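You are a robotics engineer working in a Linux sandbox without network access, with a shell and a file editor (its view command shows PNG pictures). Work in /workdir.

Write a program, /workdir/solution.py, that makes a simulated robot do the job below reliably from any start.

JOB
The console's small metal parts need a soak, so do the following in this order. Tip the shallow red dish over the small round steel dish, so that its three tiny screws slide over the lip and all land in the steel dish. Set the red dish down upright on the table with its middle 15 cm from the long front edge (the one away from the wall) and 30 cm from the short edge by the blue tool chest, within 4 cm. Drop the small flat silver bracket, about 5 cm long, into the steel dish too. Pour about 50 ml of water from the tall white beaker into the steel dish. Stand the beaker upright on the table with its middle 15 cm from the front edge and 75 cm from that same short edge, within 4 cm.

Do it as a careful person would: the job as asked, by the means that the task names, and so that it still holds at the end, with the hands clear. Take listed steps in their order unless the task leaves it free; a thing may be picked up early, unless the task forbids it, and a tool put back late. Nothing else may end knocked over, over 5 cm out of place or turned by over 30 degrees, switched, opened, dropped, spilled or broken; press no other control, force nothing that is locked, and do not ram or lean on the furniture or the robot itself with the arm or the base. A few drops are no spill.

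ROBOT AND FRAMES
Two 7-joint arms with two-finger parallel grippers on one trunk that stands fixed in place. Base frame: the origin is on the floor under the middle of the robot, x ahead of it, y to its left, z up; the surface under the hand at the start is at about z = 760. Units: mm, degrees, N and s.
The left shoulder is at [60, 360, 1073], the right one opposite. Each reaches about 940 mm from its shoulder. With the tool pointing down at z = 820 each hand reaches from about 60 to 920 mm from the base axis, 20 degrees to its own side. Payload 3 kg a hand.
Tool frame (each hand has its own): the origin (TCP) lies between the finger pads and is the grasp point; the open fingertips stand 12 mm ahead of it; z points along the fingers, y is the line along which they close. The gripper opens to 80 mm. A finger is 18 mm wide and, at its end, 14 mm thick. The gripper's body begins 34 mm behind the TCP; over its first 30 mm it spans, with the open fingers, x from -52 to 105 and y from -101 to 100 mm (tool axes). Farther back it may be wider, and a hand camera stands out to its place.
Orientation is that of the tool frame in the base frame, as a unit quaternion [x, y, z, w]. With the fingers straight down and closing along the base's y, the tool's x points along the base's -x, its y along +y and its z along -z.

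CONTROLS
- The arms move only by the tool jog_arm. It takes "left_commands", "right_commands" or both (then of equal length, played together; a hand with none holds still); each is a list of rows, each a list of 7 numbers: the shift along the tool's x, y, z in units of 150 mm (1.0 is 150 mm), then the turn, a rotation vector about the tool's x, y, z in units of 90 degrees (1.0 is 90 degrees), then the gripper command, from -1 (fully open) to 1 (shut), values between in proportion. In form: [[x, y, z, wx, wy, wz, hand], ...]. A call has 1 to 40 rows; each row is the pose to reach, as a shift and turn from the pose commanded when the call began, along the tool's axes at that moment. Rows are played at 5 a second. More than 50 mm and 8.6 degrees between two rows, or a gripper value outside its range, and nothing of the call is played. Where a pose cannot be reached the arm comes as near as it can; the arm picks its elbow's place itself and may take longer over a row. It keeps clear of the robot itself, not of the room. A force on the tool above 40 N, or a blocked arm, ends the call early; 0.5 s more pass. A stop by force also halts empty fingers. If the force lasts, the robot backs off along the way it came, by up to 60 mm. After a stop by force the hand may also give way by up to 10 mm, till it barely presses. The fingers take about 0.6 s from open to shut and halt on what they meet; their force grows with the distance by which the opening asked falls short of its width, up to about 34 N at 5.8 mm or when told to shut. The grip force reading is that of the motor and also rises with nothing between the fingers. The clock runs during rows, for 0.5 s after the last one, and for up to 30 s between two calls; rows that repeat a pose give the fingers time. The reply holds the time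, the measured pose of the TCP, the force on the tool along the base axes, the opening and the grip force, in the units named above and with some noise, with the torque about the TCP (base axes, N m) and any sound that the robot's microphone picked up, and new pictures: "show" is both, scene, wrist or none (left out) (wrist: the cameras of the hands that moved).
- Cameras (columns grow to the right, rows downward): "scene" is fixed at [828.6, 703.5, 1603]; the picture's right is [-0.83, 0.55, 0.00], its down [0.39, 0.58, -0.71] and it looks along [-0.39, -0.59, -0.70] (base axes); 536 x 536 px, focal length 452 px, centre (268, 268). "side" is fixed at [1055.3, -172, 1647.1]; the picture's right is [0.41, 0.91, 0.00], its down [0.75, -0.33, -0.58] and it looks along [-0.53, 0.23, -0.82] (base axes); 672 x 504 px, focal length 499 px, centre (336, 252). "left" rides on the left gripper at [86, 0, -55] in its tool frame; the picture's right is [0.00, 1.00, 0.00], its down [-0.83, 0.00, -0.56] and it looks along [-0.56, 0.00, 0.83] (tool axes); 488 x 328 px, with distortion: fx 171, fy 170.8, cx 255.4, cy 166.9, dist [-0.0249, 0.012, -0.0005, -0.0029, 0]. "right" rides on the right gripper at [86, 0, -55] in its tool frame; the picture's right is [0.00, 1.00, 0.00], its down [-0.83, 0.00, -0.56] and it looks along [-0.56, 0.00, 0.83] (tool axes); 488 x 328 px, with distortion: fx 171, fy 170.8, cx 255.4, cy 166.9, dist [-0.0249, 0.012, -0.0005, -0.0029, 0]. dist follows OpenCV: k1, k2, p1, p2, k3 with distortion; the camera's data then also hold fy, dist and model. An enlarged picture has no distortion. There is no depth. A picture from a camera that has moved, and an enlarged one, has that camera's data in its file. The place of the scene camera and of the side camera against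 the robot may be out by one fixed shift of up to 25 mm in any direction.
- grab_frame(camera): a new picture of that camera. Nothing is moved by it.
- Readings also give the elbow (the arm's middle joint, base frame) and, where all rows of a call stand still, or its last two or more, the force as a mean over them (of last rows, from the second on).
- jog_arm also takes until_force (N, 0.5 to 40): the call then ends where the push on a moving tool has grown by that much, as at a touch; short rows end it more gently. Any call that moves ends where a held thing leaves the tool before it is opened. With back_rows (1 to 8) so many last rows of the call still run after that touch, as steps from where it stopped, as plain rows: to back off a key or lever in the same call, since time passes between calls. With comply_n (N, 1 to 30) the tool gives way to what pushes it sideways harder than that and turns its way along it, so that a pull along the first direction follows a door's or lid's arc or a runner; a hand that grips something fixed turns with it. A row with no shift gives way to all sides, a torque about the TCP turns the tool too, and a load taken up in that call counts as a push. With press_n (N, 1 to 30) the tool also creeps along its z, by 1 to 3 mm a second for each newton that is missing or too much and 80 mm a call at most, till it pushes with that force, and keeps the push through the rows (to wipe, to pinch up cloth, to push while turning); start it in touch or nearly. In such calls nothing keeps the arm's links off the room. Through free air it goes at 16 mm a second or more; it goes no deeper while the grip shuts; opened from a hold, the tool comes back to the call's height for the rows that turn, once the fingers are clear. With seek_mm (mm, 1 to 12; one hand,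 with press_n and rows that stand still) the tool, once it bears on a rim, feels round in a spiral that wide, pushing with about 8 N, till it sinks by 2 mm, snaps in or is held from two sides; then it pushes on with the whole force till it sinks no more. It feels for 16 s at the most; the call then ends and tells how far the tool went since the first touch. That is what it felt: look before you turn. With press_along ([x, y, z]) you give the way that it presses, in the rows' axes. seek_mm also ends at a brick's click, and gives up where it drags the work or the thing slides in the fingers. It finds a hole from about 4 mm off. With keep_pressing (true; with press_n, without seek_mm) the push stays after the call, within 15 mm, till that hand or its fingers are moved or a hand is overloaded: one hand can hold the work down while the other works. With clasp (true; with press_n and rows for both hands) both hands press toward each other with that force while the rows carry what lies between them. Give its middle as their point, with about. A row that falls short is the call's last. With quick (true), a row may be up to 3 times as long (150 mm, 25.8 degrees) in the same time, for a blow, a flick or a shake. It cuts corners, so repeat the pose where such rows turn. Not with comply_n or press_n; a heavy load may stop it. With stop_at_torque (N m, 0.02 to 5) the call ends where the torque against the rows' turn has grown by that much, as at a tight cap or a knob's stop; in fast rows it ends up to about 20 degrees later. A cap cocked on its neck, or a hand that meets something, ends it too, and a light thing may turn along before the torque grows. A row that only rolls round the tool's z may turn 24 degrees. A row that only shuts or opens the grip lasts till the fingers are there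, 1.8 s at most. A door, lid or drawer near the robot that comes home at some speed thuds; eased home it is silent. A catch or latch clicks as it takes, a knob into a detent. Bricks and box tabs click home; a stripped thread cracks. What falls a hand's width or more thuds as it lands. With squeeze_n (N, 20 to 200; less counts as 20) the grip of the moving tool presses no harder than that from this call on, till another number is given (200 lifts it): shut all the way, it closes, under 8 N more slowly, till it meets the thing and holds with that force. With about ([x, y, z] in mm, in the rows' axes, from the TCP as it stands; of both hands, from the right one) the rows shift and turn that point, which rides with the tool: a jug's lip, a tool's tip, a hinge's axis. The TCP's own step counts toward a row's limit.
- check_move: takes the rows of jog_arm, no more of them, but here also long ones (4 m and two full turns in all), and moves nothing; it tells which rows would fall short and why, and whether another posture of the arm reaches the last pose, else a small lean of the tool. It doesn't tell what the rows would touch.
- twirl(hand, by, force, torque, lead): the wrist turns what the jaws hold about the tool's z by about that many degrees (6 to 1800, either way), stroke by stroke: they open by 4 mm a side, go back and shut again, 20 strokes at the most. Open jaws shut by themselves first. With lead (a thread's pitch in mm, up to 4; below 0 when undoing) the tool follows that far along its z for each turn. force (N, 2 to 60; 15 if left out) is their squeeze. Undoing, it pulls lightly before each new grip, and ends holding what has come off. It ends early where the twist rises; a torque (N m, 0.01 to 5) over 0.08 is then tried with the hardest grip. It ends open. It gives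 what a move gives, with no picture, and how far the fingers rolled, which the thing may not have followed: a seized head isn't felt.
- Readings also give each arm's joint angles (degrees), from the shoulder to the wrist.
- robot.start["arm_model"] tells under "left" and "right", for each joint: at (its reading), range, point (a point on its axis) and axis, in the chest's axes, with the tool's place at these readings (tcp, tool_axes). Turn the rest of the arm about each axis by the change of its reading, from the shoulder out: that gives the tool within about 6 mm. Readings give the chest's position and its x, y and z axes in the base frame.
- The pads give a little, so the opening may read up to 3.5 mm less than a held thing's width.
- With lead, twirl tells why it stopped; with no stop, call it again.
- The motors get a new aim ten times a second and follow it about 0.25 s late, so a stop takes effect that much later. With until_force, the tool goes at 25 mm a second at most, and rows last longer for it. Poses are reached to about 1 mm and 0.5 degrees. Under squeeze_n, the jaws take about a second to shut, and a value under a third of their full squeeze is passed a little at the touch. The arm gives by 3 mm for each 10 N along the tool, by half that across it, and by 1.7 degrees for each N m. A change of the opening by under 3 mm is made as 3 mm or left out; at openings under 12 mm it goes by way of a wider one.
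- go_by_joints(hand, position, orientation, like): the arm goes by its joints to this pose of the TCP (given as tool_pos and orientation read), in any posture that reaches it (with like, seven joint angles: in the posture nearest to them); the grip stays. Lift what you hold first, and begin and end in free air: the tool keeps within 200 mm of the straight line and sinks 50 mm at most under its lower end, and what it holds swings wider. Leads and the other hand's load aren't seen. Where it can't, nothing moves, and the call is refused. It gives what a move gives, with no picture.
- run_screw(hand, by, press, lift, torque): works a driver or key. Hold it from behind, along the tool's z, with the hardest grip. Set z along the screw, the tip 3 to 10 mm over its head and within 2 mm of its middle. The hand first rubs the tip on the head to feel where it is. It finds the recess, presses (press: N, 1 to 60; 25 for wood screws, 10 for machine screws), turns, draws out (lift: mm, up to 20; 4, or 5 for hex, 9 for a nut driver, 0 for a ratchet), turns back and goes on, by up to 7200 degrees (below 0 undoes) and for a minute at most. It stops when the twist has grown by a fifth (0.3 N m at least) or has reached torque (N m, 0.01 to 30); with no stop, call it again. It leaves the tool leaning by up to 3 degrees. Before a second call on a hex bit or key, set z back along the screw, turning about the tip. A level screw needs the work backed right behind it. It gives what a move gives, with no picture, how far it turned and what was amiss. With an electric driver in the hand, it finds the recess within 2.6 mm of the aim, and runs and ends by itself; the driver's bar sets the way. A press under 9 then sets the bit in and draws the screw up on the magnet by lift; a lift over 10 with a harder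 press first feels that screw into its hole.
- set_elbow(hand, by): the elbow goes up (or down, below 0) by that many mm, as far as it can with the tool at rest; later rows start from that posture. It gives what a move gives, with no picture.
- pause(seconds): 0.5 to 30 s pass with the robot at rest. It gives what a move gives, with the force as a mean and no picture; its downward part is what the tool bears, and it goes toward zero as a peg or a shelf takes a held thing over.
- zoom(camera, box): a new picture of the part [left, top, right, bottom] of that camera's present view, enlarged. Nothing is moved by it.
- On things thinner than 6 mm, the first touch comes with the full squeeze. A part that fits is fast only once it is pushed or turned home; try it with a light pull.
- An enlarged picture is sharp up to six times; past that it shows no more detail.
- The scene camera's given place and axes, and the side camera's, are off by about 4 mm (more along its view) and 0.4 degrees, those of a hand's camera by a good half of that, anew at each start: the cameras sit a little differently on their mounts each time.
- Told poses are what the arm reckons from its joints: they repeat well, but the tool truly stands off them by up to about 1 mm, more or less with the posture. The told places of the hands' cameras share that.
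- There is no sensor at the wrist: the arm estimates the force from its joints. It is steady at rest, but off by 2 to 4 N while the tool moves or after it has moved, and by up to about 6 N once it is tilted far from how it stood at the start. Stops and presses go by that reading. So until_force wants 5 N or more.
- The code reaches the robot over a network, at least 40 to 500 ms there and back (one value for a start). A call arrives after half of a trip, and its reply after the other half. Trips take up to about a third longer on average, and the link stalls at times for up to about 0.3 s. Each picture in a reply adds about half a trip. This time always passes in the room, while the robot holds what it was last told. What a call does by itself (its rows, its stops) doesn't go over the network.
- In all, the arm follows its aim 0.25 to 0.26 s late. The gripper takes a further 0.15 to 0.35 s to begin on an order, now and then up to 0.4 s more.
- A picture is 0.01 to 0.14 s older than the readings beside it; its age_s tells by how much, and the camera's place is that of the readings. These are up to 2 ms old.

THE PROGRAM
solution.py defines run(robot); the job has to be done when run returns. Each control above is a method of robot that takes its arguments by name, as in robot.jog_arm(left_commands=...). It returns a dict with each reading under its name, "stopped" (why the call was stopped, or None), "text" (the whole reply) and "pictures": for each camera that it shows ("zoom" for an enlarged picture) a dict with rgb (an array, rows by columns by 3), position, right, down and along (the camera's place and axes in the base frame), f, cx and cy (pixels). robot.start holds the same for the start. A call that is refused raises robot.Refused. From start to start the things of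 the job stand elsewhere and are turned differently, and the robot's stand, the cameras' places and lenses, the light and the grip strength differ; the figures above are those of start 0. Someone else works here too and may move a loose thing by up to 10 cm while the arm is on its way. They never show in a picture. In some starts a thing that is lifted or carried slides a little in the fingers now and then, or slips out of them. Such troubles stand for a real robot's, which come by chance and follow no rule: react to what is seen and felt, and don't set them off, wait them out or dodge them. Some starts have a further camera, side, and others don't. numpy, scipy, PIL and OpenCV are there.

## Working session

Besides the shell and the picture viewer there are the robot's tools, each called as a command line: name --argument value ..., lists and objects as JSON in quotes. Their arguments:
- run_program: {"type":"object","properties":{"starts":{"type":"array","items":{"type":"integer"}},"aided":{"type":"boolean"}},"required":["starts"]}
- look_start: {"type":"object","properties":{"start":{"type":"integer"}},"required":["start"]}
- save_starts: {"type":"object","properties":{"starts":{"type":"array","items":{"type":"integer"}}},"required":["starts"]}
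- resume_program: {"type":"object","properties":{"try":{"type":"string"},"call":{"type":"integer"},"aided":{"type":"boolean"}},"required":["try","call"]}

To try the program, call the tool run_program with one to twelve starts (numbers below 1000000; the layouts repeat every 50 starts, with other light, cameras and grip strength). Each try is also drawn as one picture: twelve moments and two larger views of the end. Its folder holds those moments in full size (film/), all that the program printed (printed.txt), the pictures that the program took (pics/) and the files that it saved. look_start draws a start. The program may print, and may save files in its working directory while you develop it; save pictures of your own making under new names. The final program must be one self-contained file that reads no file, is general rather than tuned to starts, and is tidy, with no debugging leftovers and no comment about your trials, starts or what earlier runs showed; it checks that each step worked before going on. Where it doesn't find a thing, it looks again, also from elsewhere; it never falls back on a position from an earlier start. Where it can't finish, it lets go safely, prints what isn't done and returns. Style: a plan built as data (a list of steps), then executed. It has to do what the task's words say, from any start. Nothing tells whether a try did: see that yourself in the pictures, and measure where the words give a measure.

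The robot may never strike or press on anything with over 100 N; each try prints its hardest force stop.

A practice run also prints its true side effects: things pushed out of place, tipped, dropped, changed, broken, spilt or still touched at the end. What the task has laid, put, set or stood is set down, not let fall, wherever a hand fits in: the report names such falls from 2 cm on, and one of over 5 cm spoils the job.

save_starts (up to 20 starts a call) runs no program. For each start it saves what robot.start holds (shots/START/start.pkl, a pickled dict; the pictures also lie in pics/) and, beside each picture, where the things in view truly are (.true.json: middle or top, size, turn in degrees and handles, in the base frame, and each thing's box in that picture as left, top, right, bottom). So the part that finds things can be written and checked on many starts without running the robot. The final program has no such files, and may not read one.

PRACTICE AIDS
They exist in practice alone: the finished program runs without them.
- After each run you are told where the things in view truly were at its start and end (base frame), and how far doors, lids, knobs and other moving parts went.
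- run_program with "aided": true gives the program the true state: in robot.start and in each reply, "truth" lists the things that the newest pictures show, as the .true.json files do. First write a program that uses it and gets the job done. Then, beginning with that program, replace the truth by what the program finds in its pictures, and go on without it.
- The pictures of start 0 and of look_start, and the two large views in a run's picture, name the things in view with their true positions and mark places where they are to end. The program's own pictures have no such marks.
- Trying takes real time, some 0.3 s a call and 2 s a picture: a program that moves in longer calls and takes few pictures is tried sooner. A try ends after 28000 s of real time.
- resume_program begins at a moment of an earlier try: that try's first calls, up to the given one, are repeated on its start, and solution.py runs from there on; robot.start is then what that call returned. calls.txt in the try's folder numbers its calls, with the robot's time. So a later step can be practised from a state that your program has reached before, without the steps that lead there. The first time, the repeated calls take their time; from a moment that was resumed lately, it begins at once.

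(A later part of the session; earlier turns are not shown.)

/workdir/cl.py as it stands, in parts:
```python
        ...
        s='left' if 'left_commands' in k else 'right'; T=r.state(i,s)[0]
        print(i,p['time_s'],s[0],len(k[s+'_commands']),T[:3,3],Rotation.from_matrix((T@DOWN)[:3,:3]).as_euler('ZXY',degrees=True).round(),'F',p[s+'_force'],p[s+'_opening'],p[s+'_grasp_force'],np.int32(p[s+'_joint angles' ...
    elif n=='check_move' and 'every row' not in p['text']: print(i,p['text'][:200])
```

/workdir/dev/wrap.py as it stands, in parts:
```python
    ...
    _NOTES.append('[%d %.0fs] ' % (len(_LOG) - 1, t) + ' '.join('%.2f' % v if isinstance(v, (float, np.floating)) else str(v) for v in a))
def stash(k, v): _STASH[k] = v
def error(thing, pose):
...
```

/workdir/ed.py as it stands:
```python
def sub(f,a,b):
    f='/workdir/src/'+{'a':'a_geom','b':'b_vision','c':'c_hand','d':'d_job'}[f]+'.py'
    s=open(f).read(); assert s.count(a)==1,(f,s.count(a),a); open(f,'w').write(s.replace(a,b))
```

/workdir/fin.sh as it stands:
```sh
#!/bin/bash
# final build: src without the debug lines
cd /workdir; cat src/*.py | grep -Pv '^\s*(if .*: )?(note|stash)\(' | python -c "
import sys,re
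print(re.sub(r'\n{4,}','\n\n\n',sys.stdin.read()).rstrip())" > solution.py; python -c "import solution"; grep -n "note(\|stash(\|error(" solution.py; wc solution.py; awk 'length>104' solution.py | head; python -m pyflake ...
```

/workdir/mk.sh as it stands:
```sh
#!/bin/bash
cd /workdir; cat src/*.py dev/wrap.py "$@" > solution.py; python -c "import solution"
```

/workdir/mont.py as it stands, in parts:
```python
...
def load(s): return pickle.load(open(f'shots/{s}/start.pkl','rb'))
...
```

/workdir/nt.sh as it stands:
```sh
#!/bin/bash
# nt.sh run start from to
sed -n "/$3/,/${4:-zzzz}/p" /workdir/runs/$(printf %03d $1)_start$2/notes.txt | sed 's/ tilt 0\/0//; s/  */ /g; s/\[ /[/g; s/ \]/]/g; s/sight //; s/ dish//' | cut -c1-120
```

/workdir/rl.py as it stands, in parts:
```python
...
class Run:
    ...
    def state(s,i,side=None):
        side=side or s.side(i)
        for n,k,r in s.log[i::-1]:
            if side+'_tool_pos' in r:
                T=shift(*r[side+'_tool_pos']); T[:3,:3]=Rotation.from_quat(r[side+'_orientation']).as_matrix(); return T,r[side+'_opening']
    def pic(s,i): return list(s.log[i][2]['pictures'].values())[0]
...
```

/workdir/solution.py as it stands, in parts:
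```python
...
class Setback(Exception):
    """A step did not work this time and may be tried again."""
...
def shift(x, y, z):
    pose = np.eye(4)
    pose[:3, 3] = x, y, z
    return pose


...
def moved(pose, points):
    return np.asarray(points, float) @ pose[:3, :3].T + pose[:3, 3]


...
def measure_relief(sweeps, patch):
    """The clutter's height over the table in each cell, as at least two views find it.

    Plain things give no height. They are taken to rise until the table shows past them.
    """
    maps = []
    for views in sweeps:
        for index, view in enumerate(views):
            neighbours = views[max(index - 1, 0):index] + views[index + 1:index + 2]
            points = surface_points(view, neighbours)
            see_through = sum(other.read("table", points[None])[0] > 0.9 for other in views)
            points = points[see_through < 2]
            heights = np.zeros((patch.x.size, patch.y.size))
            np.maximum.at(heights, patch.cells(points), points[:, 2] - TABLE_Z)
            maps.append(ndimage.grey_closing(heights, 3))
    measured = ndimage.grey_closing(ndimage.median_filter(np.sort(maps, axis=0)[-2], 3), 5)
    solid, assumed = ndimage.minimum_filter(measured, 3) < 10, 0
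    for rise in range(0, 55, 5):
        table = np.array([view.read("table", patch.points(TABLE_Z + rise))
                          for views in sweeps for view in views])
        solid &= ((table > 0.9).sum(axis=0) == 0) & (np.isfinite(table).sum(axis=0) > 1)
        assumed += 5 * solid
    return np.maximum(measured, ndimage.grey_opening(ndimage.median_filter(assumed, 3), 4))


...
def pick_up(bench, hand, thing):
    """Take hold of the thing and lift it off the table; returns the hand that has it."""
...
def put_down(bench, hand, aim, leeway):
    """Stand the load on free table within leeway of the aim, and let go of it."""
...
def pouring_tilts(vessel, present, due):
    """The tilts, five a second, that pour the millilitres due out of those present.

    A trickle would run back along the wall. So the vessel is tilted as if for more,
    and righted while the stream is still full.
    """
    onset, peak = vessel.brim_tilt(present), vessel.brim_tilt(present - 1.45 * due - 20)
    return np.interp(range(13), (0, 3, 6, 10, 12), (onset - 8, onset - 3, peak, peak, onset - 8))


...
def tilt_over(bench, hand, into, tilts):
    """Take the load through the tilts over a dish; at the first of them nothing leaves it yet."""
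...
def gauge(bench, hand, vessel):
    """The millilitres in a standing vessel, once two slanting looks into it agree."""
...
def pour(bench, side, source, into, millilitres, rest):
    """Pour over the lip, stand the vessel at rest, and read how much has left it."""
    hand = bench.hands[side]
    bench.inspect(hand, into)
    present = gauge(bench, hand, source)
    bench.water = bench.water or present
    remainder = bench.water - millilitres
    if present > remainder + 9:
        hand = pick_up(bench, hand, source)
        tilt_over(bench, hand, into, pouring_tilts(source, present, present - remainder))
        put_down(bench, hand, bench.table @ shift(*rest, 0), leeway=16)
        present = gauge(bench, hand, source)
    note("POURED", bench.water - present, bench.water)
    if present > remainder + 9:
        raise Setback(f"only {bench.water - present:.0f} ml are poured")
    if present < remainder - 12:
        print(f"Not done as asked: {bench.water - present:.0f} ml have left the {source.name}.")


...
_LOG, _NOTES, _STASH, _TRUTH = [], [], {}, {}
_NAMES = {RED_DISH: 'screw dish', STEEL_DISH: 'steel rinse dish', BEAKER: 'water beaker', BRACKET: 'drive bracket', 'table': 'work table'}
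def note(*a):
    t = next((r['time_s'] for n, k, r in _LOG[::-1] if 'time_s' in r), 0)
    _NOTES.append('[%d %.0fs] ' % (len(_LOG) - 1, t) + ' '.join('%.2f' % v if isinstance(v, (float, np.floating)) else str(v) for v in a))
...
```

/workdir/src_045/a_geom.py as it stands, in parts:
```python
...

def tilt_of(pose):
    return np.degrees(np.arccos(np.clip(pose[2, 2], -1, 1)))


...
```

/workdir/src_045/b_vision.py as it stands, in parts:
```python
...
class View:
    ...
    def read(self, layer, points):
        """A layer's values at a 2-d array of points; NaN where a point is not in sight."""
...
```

```bash
cd /workdir && ./nt.sh 45 83 "== pour" "== stand"; cat > pt.py <<'E'
import pickle,sys,glob,re,numpy as np
for run in sys.argv[1:]:
  for d in sorted(glob.glob('runs/%03d_start*'%int(run))):
    N=open(d+'/notes.txt').read(); L,_=pickle.load(open(d+'/log.pkl','rb'))
    N=N[N.find('== pour'):]
    m=re.search(r'\[(\d+) \d+s\] tilted ([\d.]+) ([\d.]+)',N); p=re.search(r'POURED ([\d.]+) ([\d.]+)',N)
    if not m or not p: continue
    i=int(m[1]); r=L[i]; j=max(k for k in range(i) if L[k][0]=='jog_arm')
    side='left' if 'left_commands' in r[1] else 'right'
    calls=open(d+'/calls.txt').read().split('\n')
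    print(d[5:],'rows',len(r[1][side+'_commands']),'dt %.1f'%(r[2]['time_s']-L[j][2]['time_s']),'poured',p[1],'of',p[2],'z',r[2][side+'_tool_pos'][2],'levels',re.findall(r'level [\d.]+ (\d+)',N),np.round(r[2][side+'_joint angles']).astype(int))
E
python pt.py 44 45
```

```text
[163 248s] == pour 50 ml into the steel
[166 255s] untwist right [35.0, -38.5, -42.2, 134.4, -25.5, 77.6, -79.3]
[171 263s] left steel 0.98 -0.24 [525.5 -53.1] err [0.5 -0.1 -0.5] 
[175 269s] left beaker 0.79 -1.39 [329.9 316.6] err [-0.1 0.6 0.] 
[175 269s] level 76.51 295.86
[179 272s] left beaker 0.83 -1.40 [330.1 315.9] err [0.1 -0.1 0.] 
[179 272s] level 76.51 295.86
[181 277s] grasp left 96.85 30 [-30. -1.7 12.]
[184 279s] left beaker 0.90 -0.98 [331.4 316.1] err [1.4 0.1 0.] 
[187 283s] left beaker 0.83 -1.43 [331.4 315.9] err [1.4 -0.1 0.] 
[189 289s] shut 3.00 [354.6 355.9 872.4] [0.0, -2.1, 2.8] [6.1, -13.9, -4.6, 167.3, -8.5, 38.3, -21.2]
[191 290s] seat 3.00 err [-0.8 -2.5 1.8] tilt 0/1 3.00
[192 290s] route [-23, -23, -23, -23, -23, -23, -23, -15, 20, 21, 21, 21, 21, 14, 9, 0]
[193 297s] heading -105
[194 297s] seat 2.50 err [-0. -2.5 1.7] tilt 0/1 3.00
[197 302s] seat 3.50 err [0.4 -2.5 -0.9] tilt 52/53 3.00
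[198 302s] left steel 0.02 NONE
[200 302s] right steel 0.93 2.37 [525.3 -53.1] err [0.3 -0.1 -0.5] 
[202 308s] tilted 52.06 66.49 [545.4 21.3 906.2] [47.7, 42.2, -1.9, 84.1, -32.0, 95.1, 45.9]
[203 308s] seat 2.00 err [-0.4 -1.2 -1.4] tilt 53/53 3.00
[206 312s] route [30, 30, 34, 34, 34, 0, 0, 0, 0, 0, 0, 0]
[208 317s] seat 3.00 err [0.2 -2.2 1.1] tilt 0/1 3.00
[209 320s] STOP stopped in row 4 (left hand): the force on the tool changed by as much as was asked; the commanded pose 
[209 320s] down 2.72 [0.6, -1.6, -1.3]
[216 327s] left beaker 0.91 -0.59 [416.9 181.3] err [0.9 -0.7 0.] 
[216 327s] level 86.86 234.53
[220 331s] left beaker 0.98 -0.56 [417. 181.5] err [1. -0.5 0.] 
[220 331s] level 86.75 235.18
[220 331s] POURED 61.01 295.86
[220 331s] == stand the beaker on the table
044_start63 rows 13 dt 4.5 poured 49.31 of 324.52 z 904.1 levels ['325', '323', '274', '275'] [ 61  52  -6  68 -38  87  38]
044_start68 rows 13 dt 5.1 poured 52.78 of 286.02 z 902.9 levels ['286', '286', '231', '234'] [ 21  34  34 104 -43  98  73]
044_start69 rows 13 dt 6.9 poured 52.94 of 327.50 z 904.5 levels ['327', '327', '274', '274'] [ 32  32  28 104 -45  90  64]
044_start70 rows 13 dt 6.2 poured 52.16 of 287.99 z 903.2 levels ['287', '287', '236', '235'] [ 34  24  27 118 -52  82  61]
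044_start71 rows 13 dt 5.2 poured 54.80 of 375.37 z 905.5 levels ['375', '375', '320', '320'] [ 28  13  22 131 -52  68  55]
044_start72 rows 13 dt 4.4 poured 50.58 of 381.72 z 906.4 levels ['382', '381', '330', '331'] [ 21  18  28 126 -45  76  61]
044_start73 rows 13 dt 5.3 poured 51.21 of 290.28 z 903.4 levels ['289', '290', '239', '239'] [ 31  27  28 114 -45  89  67]
044_start74 rows 13 dt 5.5 poured 50.28 of 294.55 z 904.2 levels ['294', '294', '243', '244'] [ 52  18  17 125 -53  74  57]
044_start75 rows 13 dt 6.0 poured 52.79 of 343.73 z 906.1 levels ['343', '344', '290', '291'] [ 23  13  35 135 -60  67  54]
044_start76 rows 13 dt 5.9 poured 52.28 of 356.36 z 907.7 levels ['356', '356', '303', '304'] [  6  13  38 133 -28  84  67]
045_start71 rows 13 dt 5.2 poured 53.16 of 375.70 z 910.3 levels ['376', '375', '322', '322'] [ 32  29  17 105 -36  87  64]
045_start77 rows 13 dt 6.0 poured 48.08 of 396.13 z 906.5 levels ['396', '396', '348', '348'] [ 17  13  34 132 -52  68  56]
045_start78 rows 13 dt 5.6 poured 49.31 of 356.03 z 905.5 levels ['356', '356', '305', '307'] [ 33  38  29  95 -36  98  75]
045_start79 rows 13 dt 5.1 poured 49.47 of 370.36 z 904.9 levels ['370', '370', '320', '320'] [ 16  32  34 106 -43  91  70]
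045_start80 rows 13 dt 4.7 poured 46.93 of 381.05 z 904.8 levels ['381', '380', '334', '334'] [ 65  39 -10  88 -18  92  60]
045_start81 rows 13 dt 3.8 poured 52.53 of 320.89 z 905.0 levels ['320', '320', '268', '268'] [ 34  22  30 121 -50  81  62]
045_start82 rows 13 dt 4.9 poured 49.26 of 382.72 z 906.3 levels ['382', '382', '333', '333'] [ 20  20  34 124 -44  80  65]
045_start83 rows 13 dt 6.0 poured 61.01 of 295.86 z 905.9 levels ['295', '295', '234', '235'] [ 48  42  -2  84 -32  95  46]
045_start84 rows 13 dt 5.2 poured 52.77 of 313.30 z 903.7 levels ['313', '312', '259', '261'] [ 33  13  28 135 -59  68  56]
```

```bash
cd /workdir && cat > pt.py <<'E'
import pickle,sys,glob,re,numpy as np
from solution import *
def pose(r,side):
    p=shift(*r[side+'_tool_pos']); p[:3,:3]=Rotation.from_quat(r[side+'_orientation']).as_matrix(); return p
for run in sys.argv[1:]:
  for d in sorted(glob.glob('runs/%03d_start*'%int(run))):
    N=open(d+'/notes.txt').read(); L,_=pickle.load(open(d+'/log.pkl','rb'))
    N=N[N.find('== pour'):]
    m=re.search(r'\[(\d+) \d+s\] tilted ([\d.]+) ([\d.]+)',N); p=re.search(r'POURED ([\d.]+) ([\d.]+)',N)
    if not m or not p: continue
    i=int(m[1]); r=L[i]; j=max(k for k in range(i) if L[k][0]=='jog_arm')
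    side='left' if 'left_commands' in r[1] else 'right'
    g=re.findall(r'grasp \w+ \S+ 30 (\[.*?\])',N[:m.start()])[-1]
    seats=re.findall(r'seat ([\d.-]+)',N[:m.start()])[-3:]
    t=[t for t in L[j][2]['truth'] if t['name']=='water beaker']
    P=pose(L[j][2],side)
    c=moved(inv(P),t[0]['centre']) if t else 0
    print(d[5:].replace('start',''),'%.0f of %.0f'%(float(p[1]),float(p[2])),re.sub(r'\.\d*| (?= )','',g),seats,'c',c,'tilt %.1f/%s'%(float(m[2]),t and t[0]['tilt']),'F',L[j][2][side+'_grasp_force'],L[j][2][side+'_opening'],'ft',t and t[0]['foot_top_z'])
E
python pt.py 36 44 45
```

```text
036_218 54 of 329 [-0 -1 -0 ] ['1.50', '2.00', '2.00'] c [ -1.  -43.2  44.5] tilt 49.8/50 F 40.7 3.8 ft [750.0, 936.0]
036_223 52 of 298 [ 0 -1 0 ] ['1.50', '1.00', '1.50'] c [  0.4 -42.8  45.3] tilt 52.0/52 F 37.5 3.8 ft [759.0, 925.0]
036_278 52 of 293 [-0 -1 -0] ['1.00', '1.00', '1.50'] c [ -0.  -42.5  44. ] tilt 52.2/52 F 23.4 4.7 ft [750.0, 933.0]
036_280 48 of 290 [-0 -1 -0] ['1.00', '0.00', '2.00'] c [ -0.9 -42.3  44.6] tilt 52.4/53 F 44.2 3.1 ft [749.0, 934.0]
036_61 53 of 360 [ 0 -1 0 ] ['1.00', '1.00', '1.50'] c [  1.1 -42.6  44.3] tilt 47.8/48 F 41.8 4.3 ft [754.0, 933.0]
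036_62 52 of 328 [-15 -1 12 ] ['2.00', '2.50', '2.50'] c [ -9.8 -44.2  47.4] tilt 50.0/50 F 36.6 4.8 ft [760.0, 925.0]
036_64 48 of 389 [-0 -1 -0 ] ['0.50', '0.50', '2.50'] c [  0.1 -43.5  46.2] tilt 45.7/46 F 33.1 4.1 ft [750.0, 935.0]
036_65 50 of 379 [-0 -1 -0 ] ['1.50', '1.00', '1.50'] c [  0.1 -42.9  45.3] tilt 46.5/47 F 31.9 4.2 ft [756.0, 933.0]
044_63 49 of 325 [-0 -1 0] ['1.00', '1.50', '1.00'] c [ -0.3 -43.1  45.2] tilt 50.1/50 F 23.2 2.7 ft [749.0, 935.0]
044_68 53 of 286 [ 0 -1 0 ] ['2.00', '1.50', '2.50'] c [ -0.5 -42.7  44.3] tilt 52.7/53 F 32.7 4.2 ft [749.0, 934.0]
044_69 53 of 328 [-0 -1 -0] ['2.00', '1.50', '3.00'] c [  0.2 -42.7  45.2] tilt 50.0/50 F 42.5 2.8 ft [750.0, 936.0]
044_70 52 of 288 [-0 -1 -0 ] ['0.50', '0.50', '1.00'] c [  0.2 -43.1  44.1] tilt 52.6/53 F 40.1 4.9 ft [758.0, 925.0]
044_71 55 of 375 [-0 -1 -0 ] ['0.00', '1.50', '1.50'] c [  0.1 -42.7  44.1] tilt 46.7/47 F 33.1 4.9 ft [751.0, 936.0]
044_72 51 of 382 [-0 -1 -0 ] ['-1.50', '1.50', '1.50'] c [  0.  -43.4  44.7] tilt 46.2/46 F 33.7 4.9 ft [751.0, 937.0]
044_73 51 of 290 [-0 -1 -0 ] ['1.50', '1.50', '2.00'] c [  0.7 -42.8  45.8] tilt 52.4/53 F 44.1 4.2 ft [759.0, 923.0]
044_74 50 of 295 [-15 -1 0 ] ['1.00', '1.00', '1.50'] c [ -0.3 -42.7  44.2] tilt 52.1/53 F 32.1 4.6 ft [750.0, 936.0]
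044_75 53 of 344 [ 0 -1 0] ['0.50', '2.00', '2.50'] c [ -0.3 -42.8  44.7] tilt 48.9/49 F 36.8 4.2 ft [752.0, 936.0]
044_76 52 of 356 [-0 -1 12 ] ['4.00', '3.50', '3.00'] c [ -8.9 -42.7  48.3] tilt 48.0/48 F 35.4 4.3 ft [761.0, 925.0]
045_71 53 of 376 [ 0 -1 -0 ] ['-0.50', '7.00', '1.00'] c [  1.1 -43.3  50.1] tilt 46.7/47 F 32.8 4.6 ft [752.0, 938.0]
045_77 48 of 396 [ 0 -1 0 ] ['1.50', '1.50', '2.50'] c [  0.1 -42.9  45. ] tilt 45.1/45 F 24.0 4.2 ft [756.0, 933.0]
045_78 49 of 356 [ 0 -1 0 ] ['1.50', '0.00', '1.00'] c [  0.6 -42.8  44.6] tilt 48.0/48 F 37.9 4.8 ft [751.0, 937.0]
045_79 49 of 370 [ 0 -1 -0 ] ['1.00', '0.50', '2.00'] c [ -1.4 -43.1  44.5] tilt 47.0/47 F 45.0 2.7 ft [751.0, 937.0]
045_80 47 of 381 [ 0 -1 -0 ] ['1.00', '1.50', '2.00'] c [ -0.7 -42.9  44.8] tilt 46.3/47 F 35.9 3.8 ft [750.0, 936.0]
045_81 53 of 321 [-0 -1 -0 ] ['1.00', '1.00', '1.00'] c [ -0.1 -42.7  44.7] tilt 50.4/50 F 41.5 2.7 ft [757.0, 928.0]
045_82 49 of 383 [ 0 -1 -0 ] ['1.50', '2.00', '2.50'] c [ -1.2 -43.4  44.7] tilt 46.2/46 F 32.8 3.5 ft [754.0, 934.0]
045_83 61 of 296 [-30 -1 12 ] ['3.00', '2.50', '3.50'] c [ -9.4 -43.2  48. ] tilt 52.1/52 F 27.0 3.0 ft [749.0, 934.0]
045_84 53 of 313 [-15 -1 0 ] ['1.00', '1.00', '1.50'] c [  0.3 -42.6  44.6] tilt 50.9/51 F 43.2 2.8 ft [753.0, 933.0]
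```

```bash
cd /workdir && sed -n '196,206p' runs/045_start83/calls.txt | cut -c1-150; sed -n '196,206p' runs/045_start84/calls.txt | cut -c1-150; python - <<'E'
import pickle
L,_=pickle.load(open('runs/045_start83/log.pkl','rb'))
for i in (197,201,202,205):
    print(i,[l for l in L[i][2]['text'].split('\n') if not l.startswith(('right','chest'))])
E
```

```text
196 301.5 s jog_arm
197 301.8 s grab_frame
198 302.4 s grab_frame
199 302.9 s grab_frame
200 303.4 s zoom
201 303.9 s check_move
202 307.5 s jog_arm
203 307.9 s grab_frame
204 308.4 s check_move
205 312.1 s jog_arm
206 313.5 s check_move
196 281.4 s jog_arm
197 281.6 s grab_frame
198 282.1 s grab_frame
199 282.5 s grab_frame
200 282.8 s zoom
201 283.2 s check_move
202 286.6 s jog_arm
203 286.8 s grab_frame
204 287.2 s check_move
205 291.0 s jog_arm
206 292.1 s check_move
197 ['taken']
201 ['every row is in reach']
202 ['time_s: 307.5', 'left_tool_pos: [545.2, 21.6, 905.9]', 'left_orientation: [0.073, 0.896, 0.437, -0.038]', 'left_force: [0.7, -0.8, -4.7]', 'left_torque: [0.13, 0.22, 0.21]', 'left_opening: 3.0', 'left_grasp_force: 27.5', 'left_joint angles: [47.7, 42.2, -1.9, 84.1, -32.0, 95.1, 45.9]', 'left_elbow: [245.8, 160.2, 1252.1]', "left joints allow a turn about the tool's z of: [270.0, -80.0]"]
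205 ['time_s: 312.1', 'left_tool_pos: [568.2, 103.3, 907.3]', 'left_orientation: [0.132, 0.986, 0.002, -0.106]', 'left_force: [1.5, -2.5, -4.2]', 'left_torque: [0.39, 0.1, -0.2]', 'left_opening: 3.0', 'left_grasp_force: 27.5', 'left_joint angles: [19.4, 21.6, 6.8, 112.9, 1.3, 57.3, 10.0]', 'left_elbow: [237.9, 287.0, 1337.0]', "left joints allow a turn about the tool's z of: [250.0, -120.0]"]
```

```bash
cd /workdir && python - <<'E'
from ed import *
sub('d','1.45 * due','1.4 * due')
sub('d','''    remainder = bench.water - millilitres
    if present > remainder + 9:
        hand = pick_up(bench, hand, source)
        tilt_over(bench, hand, into, pouring_tilts(source, present, present - remainder))
        put_down(bench, hand, bench.table @ shift(*rest, 0), leeway=16)
        present = gauge(bench, hand, source)
    note("POURED", bench.water - present, bench.water)
    if present > remainder + 9:
        raise Setback(f"only {bench.water - present:.0f} ml are poured")
    if present < remainder - 12:
        print(f"Not done as asked: {bench.water - present:.0f} ml have left the {source.name}.")
''','''    poured = bench.water - present
    if poured < millilitres - 9:
        hand = pick_up(bench, hand, source)
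        tilt_over(bench, hand, into, pouring_tilts(source, present, millilitres - poured))
        put_down(bench, hand, bench.table @ shift(*rest, 0), leeway=16)
        poured = bench.water - gauge(bench, hand, source)
    note("POURED", poured, bench.water)
    if poured < millilitres - 9:
        raise Setback(f"only {poured:.0f} ml are poured")
    verdict = "Not done as asked" if poured > millilitres + 12 else "Poured"
    print(f"{verdict}: {poured:.0f} ml have left the {source.name}.")
''')
E
./fin.sh; cat > un.py <<'E'
import ast,re,collections
s=open('solution.py').read(); t=ast.parse(s)
names=collections.Counter()
for n in ast.walk(t):
    if isinstance(n,ast.Name) and isinstance(n.ctx,ast.Load): names[n.id]+=1
    if isinstance(n,ast.Attribute) and isinstance(n.ctx,ast.Load): names[n.attr]+=1
for n in ast.walk(t):
    d=[]
    if isinstance(n,(ast.FunctionDef,ast.ClassDef)): d=[n.name]
    if isinstance(n,(ast.Import,ast.ImportFrom)): d=[a.asname or a.name for a in n.names]
    if isinstance(n,ast.Name) and isinstance(n.ctx,ast.Store): d=[n.id]
    if isinstance(n,ast.Attribute) and isinstance(n.ctx,ast.Store): d=[n.attr]
    for k in d:
        if not names[k] and not k.startswith('_'): print('unused',k,n.lineno)
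    if isinstance(n,ast.FunctionDef):
        used={m.id for m in ast.walk(n) if isinstance(m,ast.Name) and isinstance(m.ctx,ast.Load)}
        st={m.id for m in ast.walk(n) if isinstance(m,ast.Name) and isinstance(m.ctx,ast.Store)}|{a.arg for a in n.args.args}
        for k in st-used-{'_','self'}: print('local',n.name,k)
E
python un.py
```

```text
 1386  7560 62883 solution.py
python3.13: No module named pyflakes
unused tilt_of 111
unused run 1380
```

```bash
cd /workdir && python - <<'E'
from ed import *
t='''def tilt_of(pose):
    return np.degrees(np.arccos(np.clip(pose[2, 2], -1, 1)))
'''
sub('a',t+'\n\n','')
s=open('dev/wrap.py').read(); open('dev/wrap.py','w').write(s.replace('def stash(',t+'def stash('))
E
./mk.sh
```

```text
(no output)
```

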